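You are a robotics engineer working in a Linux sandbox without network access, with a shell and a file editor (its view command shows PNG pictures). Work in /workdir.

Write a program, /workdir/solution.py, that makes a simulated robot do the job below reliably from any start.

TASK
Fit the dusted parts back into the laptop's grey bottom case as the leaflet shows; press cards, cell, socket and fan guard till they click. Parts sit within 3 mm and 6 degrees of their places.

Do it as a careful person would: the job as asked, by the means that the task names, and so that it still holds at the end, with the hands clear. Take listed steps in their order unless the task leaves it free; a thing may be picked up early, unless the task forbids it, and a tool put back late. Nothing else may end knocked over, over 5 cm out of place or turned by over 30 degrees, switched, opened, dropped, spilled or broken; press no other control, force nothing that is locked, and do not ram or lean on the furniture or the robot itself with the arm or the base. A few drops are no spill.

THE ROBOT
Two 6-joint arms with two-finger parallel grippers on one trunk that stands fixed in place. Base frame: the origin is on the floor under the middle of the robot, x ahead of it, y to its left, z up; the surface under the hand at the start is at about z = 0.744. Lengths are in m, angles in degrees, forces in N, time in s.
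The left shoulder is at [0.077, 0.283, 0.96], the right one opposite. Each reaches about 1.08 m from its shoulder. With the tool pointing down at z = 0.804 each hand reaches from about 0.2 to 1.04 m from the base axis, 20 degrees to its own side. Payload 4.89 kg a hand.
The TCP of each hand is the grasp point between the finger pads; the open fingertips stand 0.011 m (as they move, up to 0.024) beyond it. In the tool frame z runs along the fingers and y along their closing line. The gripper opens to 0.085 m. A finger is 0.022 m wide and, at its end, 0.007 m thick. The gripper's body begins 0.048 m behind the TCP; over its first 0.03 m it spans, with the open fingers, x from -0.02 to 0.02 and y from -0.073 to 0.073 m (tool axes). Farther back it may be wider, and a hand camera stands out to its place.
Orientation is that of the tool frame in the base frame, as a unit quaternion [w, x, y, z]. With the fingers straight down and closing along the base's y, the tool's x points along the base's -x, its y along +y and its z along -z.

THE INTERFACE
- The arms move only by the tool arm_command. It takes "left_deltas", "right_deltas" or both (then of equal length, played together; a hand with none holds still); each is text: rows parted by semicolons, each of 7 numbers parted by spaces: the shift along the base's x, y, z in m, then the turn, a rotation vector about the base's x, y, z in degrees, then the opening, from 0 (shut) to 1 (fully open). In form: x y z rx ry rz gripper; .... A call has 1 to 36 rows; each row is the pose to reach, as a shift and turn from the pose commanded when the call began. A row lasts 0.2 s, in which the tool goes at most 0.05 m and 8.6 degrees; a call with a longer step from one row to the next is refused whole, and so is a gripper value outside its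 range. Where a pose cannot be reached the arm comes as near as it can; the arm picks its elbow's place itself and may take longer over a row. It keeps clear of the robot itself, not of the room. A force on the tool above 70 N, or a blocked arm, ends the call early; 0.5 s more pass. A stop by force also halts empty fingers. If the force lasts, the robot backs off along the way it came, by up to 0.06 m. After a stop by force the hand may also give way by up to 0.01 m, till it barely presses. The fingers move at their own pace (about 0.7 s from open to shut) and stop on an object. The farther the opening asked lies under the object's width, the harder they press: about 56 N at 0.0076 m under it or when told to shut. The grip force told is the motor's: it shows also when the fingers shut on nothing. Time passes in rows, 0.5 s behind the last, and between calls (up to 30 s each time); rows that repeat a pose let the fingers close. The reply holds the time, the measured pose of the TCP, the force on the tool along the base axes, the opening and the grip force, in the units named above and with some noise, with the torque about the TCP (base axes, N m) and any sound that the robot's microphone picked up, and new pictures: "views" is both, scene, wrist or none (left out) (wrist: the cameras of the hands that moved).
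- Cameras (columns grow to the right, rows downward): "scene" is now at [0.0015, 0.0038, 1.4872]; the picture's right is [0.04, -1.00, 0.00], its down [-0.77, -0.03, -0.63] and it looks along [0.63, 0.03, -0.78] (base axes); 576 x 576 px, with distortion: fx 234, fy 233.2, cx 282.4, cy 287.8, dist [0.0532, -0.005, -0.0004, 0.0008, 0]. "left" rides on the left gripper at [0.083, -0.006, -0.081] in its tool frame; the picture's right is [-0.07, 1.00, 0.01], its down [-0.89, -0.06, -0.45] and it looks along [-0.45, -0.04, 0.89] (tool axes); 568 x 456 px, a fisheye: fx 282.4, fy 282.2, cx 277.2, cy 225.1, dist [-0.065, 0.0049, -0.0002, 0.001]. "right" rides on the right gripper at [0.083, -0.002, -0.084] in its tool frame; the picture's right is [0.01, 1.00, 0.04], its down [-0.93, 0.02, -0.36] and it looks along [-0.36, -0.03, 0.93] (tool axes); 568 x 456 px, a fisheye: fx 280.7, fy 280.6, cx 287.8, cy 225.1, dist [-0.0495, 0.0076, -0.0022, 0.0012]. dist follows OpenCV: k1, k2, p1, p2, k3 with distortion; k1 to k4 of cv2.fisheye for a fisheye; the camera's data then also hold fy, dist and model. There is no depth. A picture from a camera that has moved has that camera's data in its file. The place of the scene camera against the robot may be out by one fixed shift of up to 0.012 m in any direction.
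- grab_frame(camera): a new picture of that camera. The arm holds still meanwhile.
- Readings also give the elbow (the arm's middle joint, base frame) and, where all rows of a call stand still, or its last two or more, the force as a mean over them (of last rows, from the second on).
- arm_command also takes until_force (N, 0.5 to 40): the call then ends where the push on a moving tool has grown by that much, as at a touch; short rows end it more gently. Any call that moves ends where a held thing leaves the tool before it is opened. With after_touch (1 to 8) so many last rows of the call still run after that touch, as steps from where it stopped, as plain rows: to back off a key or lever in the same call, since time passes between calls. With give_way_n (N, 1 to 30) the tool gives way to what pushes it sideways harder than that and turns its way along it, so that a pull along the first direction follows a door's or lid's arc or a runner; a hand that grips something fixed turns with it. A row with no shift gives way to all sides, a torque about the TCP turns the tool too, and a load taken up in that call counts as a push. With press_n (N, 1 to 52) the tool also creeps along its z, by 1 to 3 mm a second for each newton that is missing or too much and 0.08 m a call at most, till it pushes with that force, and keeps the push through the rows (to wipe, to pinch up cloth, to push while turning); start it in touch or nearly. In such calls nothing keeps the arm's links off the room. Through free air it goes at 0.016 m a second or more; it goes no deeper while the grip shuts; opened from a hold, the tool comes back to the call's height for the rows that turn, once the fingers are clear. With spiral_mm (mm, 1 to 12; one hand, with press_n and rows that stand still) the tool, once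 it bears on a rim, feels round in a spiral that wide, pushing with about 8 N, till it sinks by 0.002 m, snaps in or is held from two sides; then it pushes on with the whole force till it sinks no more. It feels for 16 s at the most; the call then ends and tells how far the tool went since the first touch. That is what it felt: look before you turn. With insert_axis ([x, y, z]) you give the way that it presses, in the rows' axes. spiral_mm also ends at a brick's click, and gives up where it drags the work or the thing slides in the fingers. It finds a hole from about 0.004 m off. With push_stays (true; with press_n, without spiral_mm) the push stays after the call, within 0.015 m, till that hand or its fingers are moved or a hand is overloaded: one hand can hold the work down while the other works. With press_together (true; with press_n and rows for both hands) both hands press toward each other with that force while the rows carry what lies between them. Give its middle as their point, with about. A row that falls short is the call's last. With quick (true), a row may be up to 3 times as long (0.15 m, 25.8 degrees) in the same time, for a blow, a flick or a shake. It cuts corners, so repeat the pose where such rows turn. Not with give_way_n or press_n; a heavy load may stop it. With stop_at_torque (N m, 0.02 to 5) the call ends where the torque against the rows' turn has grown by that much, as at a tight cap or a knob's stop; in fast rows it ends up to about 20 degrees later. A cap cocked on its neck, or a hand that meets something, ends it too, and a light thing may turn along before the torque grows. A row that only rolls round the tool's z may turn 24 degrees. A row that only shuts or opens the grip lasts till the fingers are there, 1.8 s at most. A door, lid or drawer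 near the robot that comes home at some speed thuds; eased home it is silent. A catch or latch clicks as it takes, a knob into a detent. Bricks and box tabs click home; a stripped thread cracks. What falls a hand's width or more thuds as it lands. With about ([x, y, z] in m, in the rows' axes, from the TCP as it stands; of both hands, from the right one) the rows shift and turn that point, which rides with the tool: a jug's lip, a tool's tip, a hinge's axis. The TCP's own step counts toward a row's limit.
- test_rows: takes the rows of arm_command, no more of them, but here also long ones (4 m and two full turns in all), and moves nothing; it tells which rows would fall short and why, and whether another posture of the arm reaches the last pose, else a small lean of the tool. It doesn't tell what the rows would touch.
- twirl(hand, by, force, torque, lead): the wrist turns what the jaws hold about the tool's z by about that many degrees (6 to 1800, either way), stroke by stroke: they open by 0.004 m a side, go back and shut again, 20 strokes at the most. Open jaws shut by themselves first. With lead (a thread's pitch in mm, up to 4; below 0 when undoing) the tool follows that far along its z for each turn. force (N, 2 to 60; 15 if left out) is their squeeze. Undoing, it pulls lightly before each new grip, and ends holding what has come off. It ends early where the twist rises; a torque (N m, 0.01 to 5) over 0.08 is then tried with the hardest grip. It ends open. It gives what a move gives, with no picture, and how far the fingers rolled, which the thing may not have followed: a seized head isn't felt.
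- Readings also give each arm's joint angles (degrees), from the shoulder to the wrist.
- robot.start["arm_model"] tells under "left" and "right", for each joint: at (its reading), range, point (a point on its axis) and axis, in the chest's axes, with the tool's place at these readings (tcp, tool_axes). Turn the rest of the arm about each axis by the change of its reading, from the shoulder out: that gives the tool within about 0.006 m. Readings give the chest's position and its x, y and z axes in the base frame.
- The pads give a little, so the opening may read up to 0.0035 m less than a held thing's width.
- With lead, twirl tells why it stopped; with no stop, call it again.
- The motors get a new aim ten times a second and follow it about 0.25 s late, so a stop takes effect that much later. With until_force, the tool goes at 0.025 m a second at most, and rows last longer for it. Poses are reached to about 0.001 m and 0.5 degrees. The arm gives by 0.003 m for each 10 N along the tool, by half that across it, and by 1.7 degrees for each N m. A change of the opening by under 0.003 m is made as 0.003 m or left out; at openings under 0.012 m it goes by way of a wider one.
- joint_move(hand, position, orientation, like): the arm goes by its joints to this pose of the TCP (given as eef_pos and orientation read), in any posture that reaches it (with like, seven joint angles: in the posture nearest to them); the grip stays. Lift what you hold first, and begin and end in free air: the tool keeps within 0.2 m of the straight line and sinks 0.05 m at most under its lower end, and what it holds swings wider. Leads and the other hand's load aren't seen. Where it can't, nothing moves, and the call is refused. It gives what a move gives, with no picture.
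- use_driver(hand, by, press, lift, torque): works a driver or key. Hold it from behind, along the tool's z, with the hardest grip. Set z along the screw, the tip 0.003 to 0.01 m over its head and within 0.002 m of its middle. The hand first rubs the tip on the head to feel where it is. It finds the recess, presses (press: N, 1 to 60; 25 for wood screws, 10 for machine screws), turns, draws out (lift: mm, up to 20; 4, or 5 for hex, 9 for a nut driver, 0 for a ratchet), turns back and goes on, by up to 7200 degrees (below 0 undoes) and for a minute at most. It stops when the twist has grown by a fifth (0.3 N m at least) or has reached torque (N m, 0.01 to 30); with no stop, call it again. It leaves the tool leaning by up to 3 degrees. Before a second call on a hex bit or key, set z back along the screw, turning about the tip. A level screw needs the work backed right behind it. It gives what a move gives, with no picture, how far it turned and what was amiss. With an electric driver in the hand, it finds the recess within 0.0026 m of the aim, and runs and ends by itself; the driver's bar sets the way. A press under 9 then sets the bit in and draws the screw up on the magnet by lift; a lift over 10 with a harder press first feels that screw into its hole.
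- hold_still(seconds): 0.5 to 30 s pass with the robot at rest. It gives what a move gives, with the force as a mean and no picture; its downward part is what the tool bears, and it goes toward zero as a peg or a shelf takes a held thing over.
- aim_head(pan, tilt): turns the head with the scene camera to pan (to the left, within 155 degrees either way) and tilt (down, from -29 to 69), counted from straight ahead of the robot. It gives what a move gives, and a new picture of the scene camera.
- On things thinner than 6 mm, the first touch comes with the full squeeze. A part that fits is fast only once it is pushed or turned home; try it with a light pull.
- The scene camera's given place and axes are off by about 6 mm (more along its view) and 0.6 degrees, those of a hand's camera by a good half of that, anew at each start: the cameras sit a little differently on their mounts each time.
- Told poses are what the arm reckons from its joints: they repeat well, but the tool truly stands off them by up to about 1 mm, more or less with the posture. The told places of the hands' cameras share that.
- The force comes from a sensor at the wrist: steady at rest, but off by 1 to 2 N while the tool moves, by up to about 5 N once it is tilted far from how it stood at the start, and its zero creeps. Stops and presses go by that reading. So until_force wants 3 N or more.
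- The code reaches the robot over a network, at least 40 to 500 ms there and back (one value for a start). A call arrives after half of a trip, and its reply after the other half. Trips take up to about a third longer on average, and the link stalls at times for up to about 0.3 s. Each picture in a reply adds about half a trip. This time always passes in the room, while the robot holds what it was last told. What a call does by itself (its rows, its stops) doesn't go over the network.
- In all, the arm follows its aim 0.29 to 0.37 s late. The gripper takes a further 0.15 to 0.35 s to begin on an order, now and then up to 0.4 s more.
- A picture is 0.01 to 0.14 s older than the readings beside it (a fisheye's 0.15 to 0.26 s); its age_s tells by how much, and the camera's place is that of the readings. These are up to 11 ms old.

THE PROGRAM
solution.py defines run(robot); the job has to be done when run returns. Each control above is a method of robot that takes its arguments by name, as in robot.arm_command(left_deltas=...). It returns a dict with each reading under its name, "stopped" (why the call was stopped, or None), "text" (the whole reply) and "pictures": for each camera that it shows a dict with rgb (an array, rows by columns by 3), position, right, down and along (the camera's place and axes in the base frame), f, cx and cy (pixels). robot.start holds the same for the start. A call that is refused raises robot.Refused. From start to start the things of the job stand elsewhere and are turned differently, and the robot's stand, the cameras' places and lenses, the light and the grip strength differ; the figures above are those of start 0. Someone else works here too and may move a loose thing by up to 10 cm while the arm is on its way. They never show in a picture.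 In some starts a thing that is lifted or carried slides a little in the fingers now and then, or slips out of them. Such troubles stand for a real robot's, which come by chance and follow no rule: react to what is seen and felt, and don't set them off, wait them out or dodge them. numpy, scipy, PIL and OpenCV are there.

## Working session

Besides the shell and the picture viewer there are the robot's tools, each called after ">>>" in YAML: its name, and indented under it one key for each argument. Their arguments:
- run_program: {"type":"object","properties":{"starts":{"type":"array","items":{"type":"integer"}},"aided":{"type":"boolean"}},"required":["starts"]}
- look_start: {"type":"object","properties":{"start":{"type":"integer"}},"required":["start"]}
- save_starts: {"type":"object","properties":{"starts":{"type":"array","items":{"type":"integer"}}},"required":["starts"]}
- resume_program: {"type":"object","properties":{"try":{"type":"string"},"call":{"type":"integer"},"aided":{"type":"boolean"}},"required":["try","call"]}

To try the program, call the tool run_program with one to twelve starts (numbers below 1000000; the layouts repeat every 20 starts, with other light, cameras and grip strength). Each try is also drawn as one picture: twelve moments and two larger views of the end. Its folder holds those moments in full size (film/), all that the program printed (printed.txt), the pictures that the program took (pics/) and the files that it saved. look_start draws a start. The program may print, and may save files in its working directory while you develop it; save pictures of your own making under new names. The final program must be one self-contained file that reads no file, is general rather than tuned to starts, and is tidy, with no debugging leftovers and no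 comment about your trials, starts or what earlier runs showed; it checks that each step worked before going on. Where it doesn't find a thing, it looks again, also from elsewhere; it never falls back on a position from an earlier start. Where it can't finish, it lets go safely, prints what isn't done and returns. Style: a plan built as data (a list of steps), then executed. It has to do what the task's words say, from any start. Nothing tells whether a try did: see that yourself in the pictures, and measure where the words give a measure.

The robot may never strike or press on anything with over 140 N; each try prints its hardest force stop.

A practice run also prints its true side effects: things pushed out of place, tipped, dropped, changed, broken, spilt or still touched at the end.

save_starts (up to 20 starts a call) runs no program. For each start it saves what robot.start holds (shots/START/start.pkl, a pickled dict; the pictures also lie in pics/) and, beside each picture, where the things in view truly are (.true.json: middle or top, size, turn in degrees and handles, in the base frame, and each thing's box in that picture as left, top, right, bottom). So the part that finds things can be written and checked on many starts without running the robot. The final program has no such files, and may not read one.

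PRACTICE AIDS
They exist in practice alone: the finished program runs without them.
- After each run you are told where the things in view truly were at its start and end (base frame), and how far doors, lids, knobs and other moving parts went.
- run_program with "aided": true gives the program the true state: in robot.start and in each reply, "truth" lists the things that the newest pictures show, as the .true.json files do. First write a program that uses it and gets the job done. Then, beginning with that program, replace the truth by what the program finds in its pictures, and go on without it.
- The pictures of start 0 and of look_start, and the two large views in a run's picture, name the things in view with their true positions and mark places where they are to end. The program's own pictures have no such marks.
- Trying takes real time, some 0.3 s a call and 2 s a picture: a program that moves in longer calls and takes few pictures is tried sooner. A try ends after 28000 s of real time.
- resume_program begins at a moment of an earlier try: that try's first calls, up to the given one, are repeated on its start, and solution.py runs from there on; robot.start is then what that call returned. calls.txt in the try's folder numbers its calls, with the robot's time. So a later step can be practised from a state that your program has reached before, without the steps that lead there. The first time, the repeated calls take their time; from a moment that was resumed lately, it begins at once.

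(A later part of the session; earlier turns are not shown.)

```bash
cd /workdir; cat src/p1_geom.py src/p2_model.py src/p2x_grip.py
```

```text
"""Fits the parts of a stripped laptop back into its bottom case.

Every part is described as a few coloured solids. The hand cameras find a part by these colours and
measure its pose by these edges. PLAN lists the leaflet's steps; Job carries them out and checks each.
Lengths are in millimetres, angles in degrees, poses are 4 x 4 matrices.
"""
import copy
import itertools
from collections import namedtuple
from dataclasses import dataclass
from functools import cached_property, lru_cache, partial

import cv2
import numpy as np
from scipy.optimize import least_squares
from scipy.spatial.transform import Rotation


# ---------------------------------------------------------------------------------------- geometry

def frame(x=0.0, y=0.0, z=0.0, yaw=0.0, pitch=0.0, roll=0.0):
    angles = np.radians([yaw, pitch, roll])
    (cy, cp, cr), (sy, sp, sr) = np.cos(angles), np.sin(angles)
    return np.array([[cy * cp, cy * sp * sr - sy * cr, cy * sp * cr + sy * sr, x],
                     [sy * cp, sy * sp * sr + cy * cr, sy * sp * cr - cy * sr, y],
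                     [-sp, cp * sr, cp * cr, z], [0, 0, 0, 1]])


def nudge(change):
    """The poses for six-vectors of a shift and a rotation vector."""
    change = np.array(change, float)
    pose = np.zeros(change.shape[:-1] + (4, 4))
    pose[..., :3, :3] = Rotation.from_rotvec(change[..., 3:], degrees=True).as_matrix()
    pose[..., :3, 3] = change[..., :3]
    pose[..., 3, 3] = 1
    return pose


def offset(origin, pose):
    """The six-vector that leads from one pose to another, in the axes of the first."""
    step = inv(origin) @ pose
    return np.r_[step[:3, 3], Rotation.from_matrix(step[:3, :3]).as_rotvec(degrees=True)]


def apply(pose, points):
    return np.asarray(points) @ np.swapaxes(pose[..., :3, :3], -1, -2) + (
        pose[:3, 3] if pose.ndim == 2 else pose[:, None, :3, 3])


def raised(pose, height):
    return frame(z=height) @ pose


def yaw_of(pose):
    return np.degrees(np.arctan2(-pose[0, 1], pose[1, 1]))


def tilt_of(pose):
    return np.degrees(np.arccos(min(1.0, abs(pose[2, 2]))))


def levelled(pose):
    return frame(*pose[:3, 3], yaw_of(pose))


def corners(middle, width, depth):
    return middle + np.array([(-1, -1, 0), (1, -1, 0), (1, 1, 0), (-1, 1, 0)]) * (width / 2, depth / 2, 0)


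def ring(radius, count):
    return [(radius * np.cos(angle), radius * np.sin(angle)) for angle in np.arange(count) * 2 * np.pi / count]


def wrap(angle):
    return (angle + 180) % 360 - 180


def ramp(value, low, high):
    return np.interp(value, (low, high), (0, 1))


def norm(vectors):
    return np.linalg.norm(vectors, axis=-1)


def unit(vectors):
    return vectors / (norm(vectors)[..., None] + 1e-12)


def cheapest(options):
    return min(options, key=lambda option: option[0])[1]


inv = np.linalg.inv
DOWN = frame(pitch=180)


# ------------------------------------------------------------------------------------------ shapes

COLOURS = {
    "any": (np.nan,) * 3, "black": (36, 36, 36), "dark": (62, 62, 62), "grey": (120, 120, 122),
    "steel": (165, 165, 165), "light": (185, 185, 185), "white": (220, 220, 215),
    "green": (58, 105, 58), "blue": (65, 110, 180), "red": (190, 60, 75), "gold": (200, 165, 85),
    "yellow": (215, 170, 45), "copper": (195, 130, 70), "tray": (85, 125, 170),
}
NAMES = list(COLOURS)
BARE_TRAY = NAMES.index("tray")
RGB = np.array(list(COLOURS.values()), np.float32)
FLANK_SHADE = np.array([0.85 if name in ("steel", "gold", "copper") else 0.5 for name in NAMES])


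@dataclass
class Solid:
    """An upright prism over a convex outline that runs anticlockwise."""
    outline: np.ndarray
    bottom: float
    top: float
    colour: str
    sharp: bool = True


def prism(outline, z, colour, sharp=True):
    """z is (bottom, top), or one height for a flat mark."""
    bottom, top = z if np.ndim(z) else (z, z)
    return [Solid(np.array(outline, float), bottom, top, colour, sharp)]


def box(x, y, width, depth, z, colour, sharp=True):
    """Boxes at every pairing of the x and y given."""
    rim = corners(0, width, depth)[:, :2]
    return [prism(rim + at, z, colour, sharp)[0] for at in itertools.product(np.ravel(x), np.ravel(y))]


def disc(x, y, diameter, z, colour, sharp=True):
    count = int(np.clip(diameter * 1.2, 8, 32))
    rim = np.array(ring(diameter / 2 / np.cos(np.pi / count), count))
    return [prism(rim + at, z, colour, sharp)[0] for at in itertools.product(np.ravel(x), np.ravel(y))]


def bar(start, end, width, z, colour):
    start, end = np.array(start, float), np.array(end, float)
    side = unit(end - start)[::-1] * (-width / 2, width / 2)
    return prism([start - side, end - side, end + side, start + side], z, colour)


def brackets(x, y, width, depth, leg, z, colour, wall=2.0):
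    """Four corner brackets round a part of this width and depth."""
    width, depth, sides = width + 0.8, depth + 0.8, np.array([-0.5, 0.5])
    return (box(x + sides * (width + wall), y + sides * (depth + wall - leg), wall, leg + wall, z, colour, False)
            + box(x + sides * (width - leg), y + sides * (depth + wall), leg, wall, z, colour, False))


class Shape:
    """A rigid thing made of solids, with its origin under its middle. It looks the same from above in folds turns."""

    def __init__(self, name, *groups, folds=1):
        self.name, self.folds = name, folds
        self.solids = [solid for group in groups for solid in group]
        self.colour = np.array([NAMES.index(solid.colour) for solid in self.solids])
        self.top = np.array([solid.top + 1e-3 * (n + 1) for n, solid in enumerate(self.solids)])
        rims = np.vstack([solid.outline for solid in self.solids])
        self.low, self.high = rims.min(0), rims.max(0)
        self.radius = norm(rims).max()
        self.height = self.top.max()
        self.hull = np.array(list(itertools.product(*zip((*self.low, 0), (*self.high, self.height)))))
        self.extent = np.hypot(self.radius, max(self.height, *(-solid.bottom for solid in self.solids)))
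        planes, self.first_plane, edges = [], [], []
        spacing = np.clip(self.radius / 18, 1.5, 4.5)
        for n, solid in enumerate(self.solids):
            self.first_plane.append(len(planes))
            planes += [(0, 0, 1, self.top[n]), (0, 0, -1, -solid.bottom)]
            for start, end in zip(solid.outline, np.roll(solid.outline, -1, 0)):
                way = unit(end - start)
                planes.append((way[1], -way[0], 0, way[1] * start[0] - way[0] * start[1]))
                count = max(1, round(norm(end - start) / spacing))
                edges += [(*(start + (end - start) * (k + 0.5) / count), solid.top, *way, 0, n)
                          for k in range(count) if solid.sharp]
        self.planes = np.array(planes, np.float32)
        edges = np.reshape(edges, (-1, 7))
        self.edge_points, self.edge_ways, self.edge_solid = edges[:, :3], edges[:, 3:6], edges[:, 6].astype(int)

    def cast(self, eye, points):
        """For rays from the eye through the points: how far they get, and the solid they meet (or -1)."""
        slope = self.planes[:, :3] @ np.float32(unit(points - eye)).T + np.float32(1e-12)
        cross = np.float32(self.planes[:, 3] - self.planes[:, :3] @ eye)[:, None] / slope
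        spans = list(zip(self.first_plane, self.first_plane[1:] + [len(slope)]))
        entries, exits = np.where(slope < 0, cross, 0), np.where(slope > 0, cross, np.inf)
        enter = np.array([entries[a:b].max(0) for a, b in spans])
        leave = np.array([exits[a:b].min(0) for a, b in spans])
        enter[enter > leave] = np.inf
        depth = enter.min(0)
        return depth, np.where(np.isfinite(depth), enter.argmin(0), -1)

    def edges_seen(self, eye, among):
        """The edge samples that show from the eye, and the change of colour across each (NaN: unknown)."""
        points, solids = self.edge_points[among], self.edge_solid[among]
        across = unit(np.cross(points - eye, self.edge_ways[among]))
        shows, shades, colours = False, [], []
        for side in (-0.35, 0.35):
            depth, solid = self.cast(eye, points + side * across)
            depth = np.where(solid < 0, 0, depth)
            shows = shows | ((solid == solids) & (abs(depth - norm(points - eye)) < 1.5))
            flank = eye[2] + depth * unit(points + side * across - eye)[:, 2] < self.top[solid] - 0.02
            colours.append(np.where(solid < 0, 0, self.colour[solid]))
            shades.append(RGB[colours[-1]] * np.where(flank, FLANK_SHADE[colours[-1]], 1)[:, None])
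        change = shades[1] - shades[0]
        shows &= ~(norm(change) < 5) & (colours[0] + colours[1] > 0)
        return among[shows], across[shows], change[shows]

    @cached_property
    def outline(self):
        """A few plain edge samples of the view from above."""
        among, _, change = self.edges_seen(np.array([0, 0, 30 * self.radius]), np.arange(len(self.edge_solid)))
        among = among[~(norm(change) < 60)]
        return np.random.default_rng(0).permutation(among)[:int(40 + self.radius)]

    @cached_property
    def patches(self):
        """Points on the upper faces and their colours; small patches get more than their share."""
        rng = np.random.default_rng(0)
        eye = np.array([0, 0, 30 * self.radius])
        aims = np.c_[rng.uniform(self.low, self.high, (3000, 2)), np.zeros(3000)]
        depth, solid = self.cast(eye, aims)
        colour = np.where(solid < 0, 0, self.colour[solid])
        for shift in ((0.8, 0.8, 0), (-0.8, -0.8, 0)):
            beside = self.cast(eye, aims + shift)[1]
            colour[(beside < 0) | (self.colour[beside] != colour)] = 0
        chosen = np.concatenate([np.flatnonzero(colour == c)[:round(np.sqrt((colour == c).mean()) * (25 + self.radius / 2))]
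                                 for c in range(1, len(NAMES))])
        return eye + depth[chosen, None] * unit(aims[chosen] - eye), colour[chosen]

    @cached_property
    def surround(self):
        """Points on a ring just outside the shape."""
        rim = corners((*(self.low + self.high) / 2, 0), *self.high - self.low + 9)
        return np.linspace(rim, np.roll(rim, 1, 0), 5, endpoint=False).reshape(-1, 3)


# ------------------------------------------------------------------------------------------- grips

WIDE = 85.0
FINGER_WIDTH = 22.0
FINGER_GAP = 6.0        # how much wider than a part the fingers open to take it
RELEASE_GAP = 4.0       # and to let go of it
EDGE_LEAN = 24          # the fingers' ends are bevelled, so thin edges are taken with a corner of the pads


def fingertip(opening):
    """How far the fingertips stand beyond the TCP."""
    return np.sqrt(57.5 ** 2 - (opening / 2 - 5.5) ** 2) - 33


def gripper_shape(opening):
    """What the fingers hide, in the tool frame."""
    tip, sides = fingertip(opening), np.array([-1, 1])
    return Shape("gripper", box(0, sides * (opening / 2 + 7.5), 24, 16, (tip - 45, tip + 1), "any", False),
                 box(0, sides * (opening / 2 + 19), 42, 42, (-75, tip - 38), "any", False),
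                 box(0, 0, 44, 120, (-75, -38), "any", False))


@lru_cache
def hand_room(width, gap):
    """Points round the room that the hand needs to open by a gap from this width, in the tool frame."""
    across = np.linspace(-FINGER_WIDTH / 2, FINGER_WIDTH / 2, 10)
    points = [*itertools.product((-20, 20), np.linspace(-1, 1, 12) * (width / 2 + 30), [fingertip(width) - 38]),
              *itertools.product((-52, 52), (-30, 0, 30), (-78, -110))]
    for out in np.arange(1.2, 14 + gap / 2, 2.2):
        end = fingertip(width) - 4 * (out > 7.1 + gap / 2)
        rim = [(x, end) for x in across] + [(x, end - up) for x in across[[0, -1]] for up in range(3, 19, 3)]
        points += [(x, side * (width / 2 + out), z) for x, z in rim for side in (-1, 1)]
    return np.array(points)


@dataclass(frozen=True)
class Grip:
    """Two faces of a part that the fingers can pinch, or a place to press on, in the part's axes."""
    at: tuple               # the middle between the faces' upper edges
    across: float           # the heading of the closing line
    width: float = 0.0
    bite: float = 0.0       # how far the fingertips go below the upper edges
    play: float = 0.0       # how far the fingers may go along the faces
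    cost: float = 0.0
    lean: float = 0.0       # the lean that suits it best
    inset: float = 0.4      # where the middle lies under leaning fingers: 0 at their lowest corner, 1 where they leave it

    def depth(self, lean):
        """How far the fingers' lowest corner goes below the upper edges."""
        return self.bite + min(FINGER_WIDTH / 2 * np.sin(np.radians(abs(lean))), self.bite / 4)

    def spare_depth(self, lean):
        """How much higher the fingers may stop and still hold."""
        return self.depth(lean) - np.interp(abs(lean), (16, 22), (2.5, 1.2))

    def tool(self, lean=0, slide=0.0, cant=0):
        """The tool's pose. It leans about the closing line, slides along the faces and cants across them."""
        angle, depth = np.radians(abs(lean)), self.depth(lean)
        along, rise = FINGER_WIDTH / 2 * np.cos(angle), FINGER_WIDTH / 2 * np.sin(angle)
        overhang = max(0.0, along - self.inset * depth / (np.tan(angle) + 1e-9))
        return (frame(*self.at, self.across - 90, 0, cant) @ frame(slide + np.sign(lean) * overhang, 0, rise - depth, 0, -lean)
                @ DOWN @ frame(z=-fingertip(self.width)))


def by_edges(width, depth, top, costs=(0, 0)):
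    """The two grips on a thin plate."""
    return (Grip((0, 0, top), 0, width, 3.1, depth / 4, costs[0], EDGE_LEAN),
            Grip((0, 0, top), 90, depth, 3.1, width / 4, costs[1], EDGE_LEAN))


def on_top(top, opening=0.0):
    return Grip((0, 0, top), 0, opening), Grip((0, 0, top), 90, opening)


class Part(Shape):
    """A shape to be handled.

    press tells where to push it till it clicks. mark holds points of a light patch on the one side that
    tells its like turns apart. fallen holds the shapes that it shows when it lies on another face; each
    of these comes nearer to upright when it is rolled about its x by roll. least is the score from which
    it counts as seen; test gives a factor from 0 to 1 on that score.
    """

    def __init__(self, name, *groups, grips, folds=1, press=(), mark=None, fallen=(), roll=0, least=0.44, test=None):
        super().__init__(name, *groups, folds=folds)
        self.grips, self.press, self.mark, self.fallen, self.roll = grips, press, mark, fallen, roll
        self.least = least
        self.test = test or (lambda pose, pictures: 1 - tilt_of(pose) / 300 * bool(roll))
        self.like_turns = [frame(yaw=yaw) for yaw in range(0, 360, 360 // folds if mark is None else 360)]
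```

```bash
cd /workdir; cat src/p3_parts.py src/p5_arm.py src/p6_plan.py
```

```text
# ------------------------------------------------------------------------------------------- parts

def pins(places, z):
    return [solid for x, y in places for solid in disc(x, y, 8.9, (0, z), "light") + disc(x, y, 3, (z, 8), "gold", False)]


def eyelets(places):
    return [solid for x, y in places for solid in disc(x, y, 9, 1.6, "gold") + disc(x, y, 4.3, 1.6, "any")]


def card_slot(x, y, width, depth):
    return (box(x, y, width - 4.4, depth - 6.3, (1.6, 3.6), "dark")
            + box(x, y - depth / 2 - 2.3, width - 10, 4, (1.6, 4.2), "white")
            + brackets(x, y, width, depth, 5, (1.6, 6.2), "white"))


def card_back(name, width, depth, top, colour, least=0.44):
    return [Part(name + ", upside down", box(0, 0, width, depth, (0, top), colour),
                 box(0, 0, width - 5, depth - 7, (top, top + 0.6), "black", colour != "black"),
                 grips=by_edges(width, depth, top), folds=2, roll=108, least=least)]


def block(name, width, depth, height, colour, *marks, least=0.56, **options):
    """A part that has fallen over and shows as a plain block."""
    grips = Grip((0, 0, height), 0, width, 5, play=7), Grip((0, 0, height), 90, depth, 5, play=7)
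    return Part(name, box(0, 0, width, depth, (0, height), colour), *marks, grips=grips, roll=90, least=least, **options)


def roundness(pose, pictures):
    """How much faster the colour changes across the cell's rim than along it."""
    if tilt_of(pose) > 55:      # edge-on, any line would pass for it
        return 0.0
    points = apply(pose, np.insert(np.vstack([ring(radius, 64) for radius in range(8, 13)]), 2, 3, 1))
    rims = [picture.tones(points).reshape(-1, 64, 3) for picture in pictures]
    return max(norm(np.diff(rim, axis=0)).mean() / (norm(np.diff(rim, axis=1)).mean() + 1e-4) for rim in rims)


def shows_plus(pose, pictures):
    """Whether the cell shows its plus sign: four dark spots on a ring near its middle."""
    for picture, middle in itertools.product(pictures, [(0, 0)] + ring(0.8, 6) + ring(1.6, 12)):
        points = apply(pose @ frame(*middle, 3), np.insert(ring(2.2, 24), 2, 0, 1))
        waves = abs(np.fft.rfft(picture.tones(points)[:, 0]))
        if waves[4] > max(0.33, 1.5 * waves[[2, 3, 5, 6]].max()):
            return True
    return False


def shows_ends(length, height, pose, pictures):
    """How well a dark bar stands out at both ends, which a gap or a shadow doesn't."""
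    def contrast(picture, end):
        inner, outer = (apply(pose, corners((end * (length / 2 + out), 0, height), 1.4, 5)) for out in (-3, 3))
        return np.median(picture.tones(outer)[:, 0]) - np.median(picture.tones(inner)[:, 0])

    return ramp(min(max(contrast(picture, end) for picture in pictures) for end in (-1, 1)), 0.05, 0.3)


TABLE_TOP, TRAY_FLOOR, TRAY_RIM, FOAM_TOP = -10.5, -4.5, -1.5, 5.0      # over the case's floor
TRAY = Shape("tray", box(0, -42, 850, 340, 0, "tray"), box(0, 0, 330, 228, 0, "grey"))
CASE = Shape(
    "case", box(0, 0, 400, 252, TRAY_FLOOR, "tray", False), box(0, 0, 325.8, 223.8, (TRAY_FLOOR, 0), "grey"),
    box((-164, 164), 0, 2.2, 228, (TRAY_FLOOR, 7), "grey"), box(0, (-113, 113), 330, 2.2, (TRAY_FLOOR, 7), "grey"),
    box((-68, -43, 12, 52, 92), (15, 75), 9.8, 21.8, (0, 2.1), "light"), box(148, 36, 9.8, 21.8, (0, 2.1), "light"),
    box(-124, 98, 57.7, 11.7, (0, 1.1), "light"), box(range(-154, -92, 4), 109.5, 2.2, 3, 0.1, "black"),
    pins([(-75, 97), (99, 62), (-38, 1), (127, 12), (127, 60)], 2.1),
    box(-54, -17.5, 26, 5, (0, 4), "white"), box(50.5, -50, 5, 42, (0, 4), "black"))
FITTINGS = Shape(
    "fittings", box(0, -42, 850, 340, TRAY_FLOOR, "tray"), brackets(0, 0, 330, 228, 30, 3, "white", wall=4),
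    box((-423, 423), -42, 5, 340, TRAY_RIM, "tray"), box(0, (-210, 126), 850, 5, TRAY_RIM, "tray"),
    *[brackets(*bay, 5, "grey") for bay in ((-124, 52, 54, 54, 10), (141, 93, 18, 14, 5), (-54, -49, 200, 54, 10),
                                            (105, -50, 100, 70, 10), (-112, -97, 56, 16, 5), (112, -99, 56, 16, 5))])

HEAT_SINK = (-32, -30, 12.4)
MAINBOARD = Part(
    "mainboard", box(0, 0, 190, 110, (0, 1.6), "green"), eyelets([(-87, 47), (87, 12), (-50, -49)]),
    box(-55, 22, 35.9, 35.9, (1.6, 3.6), "white"), brackets(-55, 22, 35, 35, 7.5, (1.6, 7), "white"),
    disc(-55, (-4, 48), 6.7, (1.6, 7.6), "gold"), disc(-55, (-4, 48), 3, (7.6, 15), "steel", False),
    card_slot(22, 32, 68, 30), card_slot(22, -24, 68, 30), card_slot(-72, -32, 30, 27), card_slot(79, -24, 22, 42),
    disc(79, 37, 23, (1.6, 3.2), "dark"), brackets(79, 37, 20, 20, 4.5, (1.6, 6), "dark"),
    box(-32, -30, 18, 26, (1.6, 10), "dark", False), box(np.linspace(-40.4, -23.6, 7), -30, 1.2, 26, (10, 12.4), "steel"),
    grips=(Grip(HEAT_SINK, 90, 26, 7.5), Grip(HEAT_SINK, 0, 18, 5, cost=8)))
PROCESSOR = Part(
    "processor", box(0, 0, 35, 35, (0, 3), "green"), box(0, 0, 14.8, 10.9, (3, 3.8), "steel"),
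    prism([(-17, -17), (-10.2, -17), (-17, -10.2)], 3.1, "yellow"), grips=by_edges(35, 35, 3),
    fallen=[Part("processor, upside down", box(0, 0, 35, 35, (0, 2.6), "green", False), box(0, 0, 33, 33, (2.6, 3.8), "yellow"),
                 grips=by_edges(35, 35, 2.6), folds=4, roll=108)])
FAN = Part(
    "fan", box(0, 0, 54, 54, (0, 9.5), "dark"), disc(0, 0, 47.5, 9.5, "black"),
    disc(0, 0, 18.3, 9.5, "grey"), disc(0, 0, 13.7, 9.5, "light"), folds=4, mark=np.linspace((-20, 27, 6), (20, 27, 6), 21),
    grips=(Grip((0, 0, 9.5), 90, 54, 5.5, play=10), Grip((0, 0, 9.5), 0, 54, 5, play=10, cost=4)))
GUARD = Part(
    "fan guard", box(0, 0, 58, 58, (4, 5), "steel"), disc(0, 0, 33.3, 5, "any"), folds=4, press=on_top(5, 38), least=0.58,
    grips=(Grip((0, 0, 5), 90, 58, 5, play=10), Grip((0, 0, 5), 0, 58, 4.7, play=10, cost=4)))
PIPE_BENDS = [(-62.6, 25), (-1.5, 25), (8, 19.5), (16.3, 3.3), (25.5, -1), (56.3, -1)]
PIPE = Part(
    "heat pipe", box(-34.3, 25, 57.7, 13.9, (0, 10.4), "any", False),
    box(46.4, -1, 12.1, 61.8, (8.8, 9.8), "steel"), disc(46.4, (-27, 25), 4.5, 9.8, "any"),
    box(46.4, -1, 29.9, 29.9, (8.8, 10.4), "copper"),
    *[bar(start, end, 8, (10.4, 12.5), "copper") for start, end in zip(PIPE_BENDS, PIPE_BENDS[1:])],
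    grips=(Grip((-22, 25, 10.4), 90, 14, 4.7, play=8), Grip((46.4, -1, 9.8), 90, 62, 5, play=4, cost=22)))
MEMORY = Part(
    "memory card", box(0, 0, 68, 30, (0, 2), "blue"), box(0, -13.45, 63, 3, 2, "gold"),
    box((-24, -9, 9, 24), 2, 11.3, 13.3, (2, 2.4), "black"), grips=by_edges(68, 30, 2, (8, 0)), press=on_top(2.4),
    fallen=card_back("memory card", 68, 30, 2, "blue"))
CELL_GRIPS = [Grip((0, 0, 3), across, 20, 4.9, inset=0.12) for across in (0, 90)]
CELL = Part(
    "cell", disc(0, 0, 19.6, (0, 3), "steel"), folds=24, grips=CELL_GRIPS, press=on_top(3), least=0.35,
    test=lambda *view: ramp(roundness(*view), 1.8, 2.7) * shows_plus(*view),
    fallen=[Part("cell, upside down", disc(0, 0, 20, (0, 2), "steel"), folds=24, grips=CELL_GRIPS, roll=114, least=0.4,
                 test=lambda *view: np.interp(roundness(*view), (1.8, 2.1, 3.6), (0, 0.63, 1)) * (not shows_plus(*view)))])
FLASH = Part(
    "flash card", box(0, 0, 22, 42, (0, 2), "black"), box(0, -19.4, 18, 3, 2, "gold"), box(0, 8, 15, 17, (2, 3), "white"),
    grips=by_edges(22, 42, 2), press=on_top(3), fallen=card_back("flash card", 22, 42, 2, "black", 0.5))
WIRELESS = Part(
    "wireless card", box(0, 0, 30, 27, (0, 2), "red"), box(0, -12, 26, 3, 2, "gold"), box(0, 2, 22, 17, (2, 3), "steel"),
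    grips=by_edges(30, 27, 2), press=on_top(3), fallen=card_back("wireless card", 30, 27, 2, "red"))
SOCKET = Part(
    "socket", box(-6, 0, 6, 13.9, (0, 12), "yellow"), box(3, 0, 12, 14, (0, 12), "steel"), press=on_top(12), least=0.54,
    grips=(Grip((0, 0, 12), 0, 18, 6, play=7), Grip((0, 0, 12), 90, 14, 6, play=7, cost=4)),
    fallen=[block("socket, on its left side", 18, 12, 14, "yellow", box(3, 1, 12, 10, 14, "steel")),
            block("socket, on its right side", 18, 12, 14, "yellow", box(-3, 1, 12, 10, 14, "steel")),
            block("socket, on its back", 14, 12, 18, "yellow", box(0, 1, 14, 10, 18, "steel")),
            block("socket, on its front", 14, 12, 18, "yellow", folds=2),
            block("socket, upside down", 18, 14, 12, "yellow", folds=2)])
PORTS = Part(
    "port board", box(0, 0, 36, 62, (0, 1.6), "green"), eyelets([(-10, -24), (-10, 24)]),
    box(9, (-11, 11), 16.9, 13.9, (1.6, 9.1), "steel"),
    grips=(Grip((9, 0, 9.1), 90, 36, 5.5), Grip((9, 0, 9.1), 0, 17, 5, cost=5)))
DISK = Part(
    "disk", box(2.5, 0, 95, 69.8, (0, 7), "light"), box(-47.5, 0, 5, 69.8, (0, 7), "dark"),
    box(28.2, -19.9, 8, 8, 7, "dark"), box(0, 0, 3.7, 25.8, (7, 18.8), "blue"), grips=(Grip((0, 0, 18.8), 0, 4, 9.5),))
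BATTERY = Part(
    "battery", box(0, 0, 199.6, 53.6, (0, 11.5), "black"), box(-48, -2, 80.2, 36.2, 12.2, "white"),
    box(0, 24.9, 24.1, 4.6, 12.2, "gold"), grips=(Grip((0, 0, 11.5), 90, 54, 6.5, play=24),))
SPEAKER = Part(
    "speaker", box(0, 0, 55.5, 15.5, (0, 10), "black"), box(0, 0, 30.1, 11.1, (10, 10.5), "grey"),
    disc((-22, 22), 0, 6.6, (10, 10.5), "blue"), folds=2,
    grips=(Grip((0, 0, 10), 0, 56, 5, play=7), Grip((0, 0, 10), 90, 16, 4.5, play=14, cost=8)),
    fallen=[block("speaker, on its side", 56, 10.2, 15.6, "black", folds=2, mark=[(-22, 5.3, 8), (22, 5.3, 8)],
                  test=partial(shows_ends, 56, 15.6)),
            block("speaker, upside down", 56, 15.6, 10.5, "black", folds=2, test=partial(shows_ends, 56, 10.5))])


# -------------------------------------------------------------------------------------------- arms

HAND_LENGTH = 242.3
WRIST_OFFSET = 99.7
BEND_RANGE = -70, 52    # how far the hand may bend sideways towards the forearm without the arm changing its posture
Posture = namedtuple("Posture", "spare_length heading bend roll wrist_height")


class Trouble(Exception):
    """Something didn't go as it should."""


def twist_and_swing(pose):
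    """Splits a tool orientation into a turn about the vertical and the lean that is left."""
    turn = Rotation.from_matrix(pose[:3, :3] @ DOWN[:3, :3])
    twist = np.degrees(2 * np.arctan2(*turn.as_quat()[2:]))
    return wrap(twist), (Rotation.from_euler("z", -twist, degrees=True) * turn).as_rotvec(degrees=True)


class Arm:
    def __init__(self, robot, side):
        self.robot, self.side, self.lens = robot, side, Lens()
        self.floor = None       # the height of the case's floor, as this arm reckons it
        self.clicked = False
        self.note(robot.start)
        self.opening = min(self.width, WIDE)
        self.camera = apply(inv(self.pose), self.picture().eye)
        model = robot.start["arm_model"][side]
        joints, across = np.array(model["point"]) * 1000, np.array(model["axis"][1])
        self.base = joints[0] + np.array(robot.start["chest position"]) * 1000
        self.length = norm(np.cross(np.diff(joints[2:5], axis=0), across)).sum()
        self.sidestep = (joints[6] - joints[0]) @ across

    def note(self, reply):
        self.reply = reply
        self.pose = np.eye(4)
        self.pose[:3, :3] = Rotation.from_quat(np.roll(reply[self.side + "_orientation"], -1)).as_matrix()
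        self.pose[:3, 3] = np.array(reply[self.side + "_eef_pos"]) * 1000
        self.width = reply[self.side + "_gripper_width"] * 1000
        self.force = np.array(reply[self.side + "_wrist_force"])
        self.holding = reply[self.side + "_finger_force"] > 8 and self.width > 1
        self.clicked |= any(sound in str(reply.get("heard")) for sound in ("snap", "click"))

    def posture(self, pose):
        wrist = pose[:3, 3] - HAND_LENGTH * pose[:3, 2] - self.base
        heading = np.arctan2(wrist[1], wrist[0]) - np.arcsin(np.clip(self.sidestep / norm(wrist[:2]), -1, 1))
        across = np.array([-np.sin(heading), np.cos(heading), 0])
        back = unit(np.cross(across, pose[:3, 2]))
        wrist += WRIST_OFFSET * back - (wrist @ across) * across
        bend = -np.sign(self.sidestep) * np.arcsin(np.clip(across @ pose[:3, 2], -1, 1))
        roll = np.arctan2(*(back @ pose[:3, 1::-1]))
        return Posture(self.length - norm(wrist), *np.degrees([heading, bend, roll]), self.base[2] + wrist[2])

    def reaches(self, pose, spare=7):
        posture = self.posture(pose)
        return spare < posture.spare_length < 550 and BEND_RANGE[0] < posture.bend < BEND_RANGE[1] and abs(posture.roll) < 171

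    def eased(self, pose, pivot):
        """The pose, leaned back about a point if that brings it within reach."""
        facing = frame(*pivot, self.posture(pose).heading)
        options = (facing @ frame(pitch=-back) @ inv(facing) @ pose for back in range(12))
        return next((option for option in options if self.reaches(raised(option, 20), 5)), pose)

    def way(self, start, end):
        """The start as place, twist and swing, and their change up to the end, turning the way the wrist can go."""
        ends = []
        for pose in (start, end):
            (twist, swing), posture = twist_and_swing(pose), self.posture(pose)
            joints = posture.heading + posture.roll
            ends.append(np.r_[pose[:3, 3], joints + wrap(twist - joints), swing])
        return ends[0], ends[1] - ends[0]

    def path(self, start, end, stride):
        first, change = self.way(start, end)
        count = int(max(norm(change[:3]) / stride, np.hypot(change[3], 1.2 * norm(change[4:])) / 7.6)) + 1
        steps = np.linspace(first, first + change, count + 1)[1:]
        return [frame(*step[:4]) @ nudge([0, 0, 0, *step[4:]]) @ DOWN for step in steps]

    def move(self, *targets, opening=None, stride=45, rest=0, **options):
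        """Goes through the poses and rests so many rows. Gives why it was stopped, or None.

        The rows count from the measured pose, so each move makes up for the error that the last one left.
        """
        self.opening = self.opening if opening is None else float(np.clip(opening, 0, WIDE))
        origin = self.pose
        stops = [origin, *(targets or [origin])]
        poses = [pose for leg in zip(stops, stops[1:]) for pose in self.path(*leg, stride)] + stops[-1:] * rest
        while poses:
            rows = []
            while poses and len(rows) < 36 and (not rows or norm(rows[-1][3:6]) < 150):
                goal = poses.pop(0)
                turn = Rotation.from_matrix(goal[:3, :3] @ origin[:3, :3].T).as_rotvec(degrees=True)
                rows.append(np.r_[(goal - origin)[:3, 3] / 1000, turn, self.opening / WIDE])
            text = "; ".join(" ".join(f"{value:.6f}" for value in row) for row in rows)
            try:
                self.note(self.robot.arm_command(**{self.side + "_deltas": text}, **options))
            except self.robot.Refused as refusal:
                raise Trouble(refusal) from refusal
            if self.reply["stopped"]:
                return self.reply["stopped"]
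            origin = goal
        return None

    def picture(self):
        data = self.robot.grab_frame(camera=self.side)["pictures"][self.side]
        return Picture(data, self.lens, self.pose, [(gripper_shape(self.width), np.eye(4))])

    def viewpoints(self, spot, height, twist, lean, slant):
        """Poses with the camera this high over a spot, and how far each strays from what is asked."""
        ahead = height * np.tan(np.radians(slant))
        bearing = np.degrees(np.arctan2(*(spot - self.base)[1::-1]))
        for back, turn in itertools.product(range(0, 45, 4), (0, 20, -20, 60, -60, 100, -100, 140, -140)):
            pose = (frame(*spot, bearing, -back) @ frame(yaw=twist + turn - bearing)
                    @ frame(-ahead, 0, height, pitch=-lean) @ DOWN @ frame(*-self.camera))
            yield raised(pose, max(0, spot[2] + 55 - pose[2, 3])), back + abs(turn) / 5

    def hull(self, opening):
        """The outermost points of the hand, in the tool frame."""
        return np.vstack([corners((0, 0, fingertip(opening)), FINGER_WIDTH, opening + 14),
                          corners((0, 0, -48), 40, 146), corners((0, 0, -78), 75, 75),
                          corners((0, 0, -HAND_LENGTH), 110, 110), corners(self.camera + (0, 0, 10), 50, 50)])

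    def park(self):
        rest = frame(*self.base + (390, np.sign(self.base[1]) * 130, 40), np.clip(twist_and_swing(self.pose)[0], -100, 100))
        self.move(raised(self.pose, 15), rest @ DOWN)


# -------------------------------------------------------------------------------------------- plan

BATTERY_BAY, BATTERY_LABEL = (-22, -57), (-102, -51)    # flat places in the case, to take a new grip on a part


@dataclass(frozen=True)
class Step:
    part: Part
    host: Shape
    seat: tuple             # where the part's origin belongs on the host
    slack: float = 3.2      # if it stands higher than this, it has come down on a pin or a bracket
    loose: bool = False     # whether it lies open to the end, with nothing to keep it there
    stopover: tuple = BATTERY_BAY

    @property
    def in_case(self):
        return (PLAN[0].in_case if self.host is MAINBOARD else np.eye(4)) @ frame(*self.seat)

    def sits(self, pose, seat, leeway=1.0):
        """Whether the part at this pose is down in the seat."""
        pose = min((pose @ turn for turn in self.part.like_turns), key=lambda option: norm(offset(seat, option)))
        off, hull = offset(seat, pose), self.part.hull
        high = (apply(inv(seat) @ pose, hull) - hull)[:, 2].max()
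        askew = abs(off[5]) * (self.part.folds < 8) / np.clip(110 / self.part.radius, 2.5, 4.5)
        return max(norm(off[:2]) / 2.2, askew, high / self.slack) < leeway


PLAN = [
    Step(MAINBOARD, CASE, (12, 50, 2.1)),
    Step(PROCESSOR, MAINBOARD, (-55, 22, 3.6), slack=2.6),
    Step(FAN, CASE, (-124, 52, 0.5)),
    Step(GUARD, CASE, (-124, 52, 6.5)),
    Step(PIPE, MAINBOARD, (-101.4, 23, -1), loose=True),
    Step(MEMORY, MAINBOARD, (22, 32, 3.6)),
    Step(MEMORY, MAINBOARD, (22, -24, 3.6)),
    Step(CELL, MAINBOARD, (79, 37, 3.2)),
    Step(FLASH, MAINBOARD, (79, -24, 3.6)),
    Step(WIRELESS, MAINBOARD, (-72, -32, 3.6)),
    Step(SOCKET, CASE, (141, 93, 0)),
    Step(PORTS, CASE, (137, 36, 2.1), loose=True),
    Step(DISK, CASE, (105, -50, 0), loose=True),
    Step(BATTERY, CASE, (-54, -49, 0), loose=True),
    Step(SPEAKER, CASE, (-112, -97, 0.6), loose=True, stopover=BATTERY_LABEL),
    Step(SPEAKER, CASE, (112, -99, 0.6), loose=True, stopover=BATTERY_LABEL),
]
```

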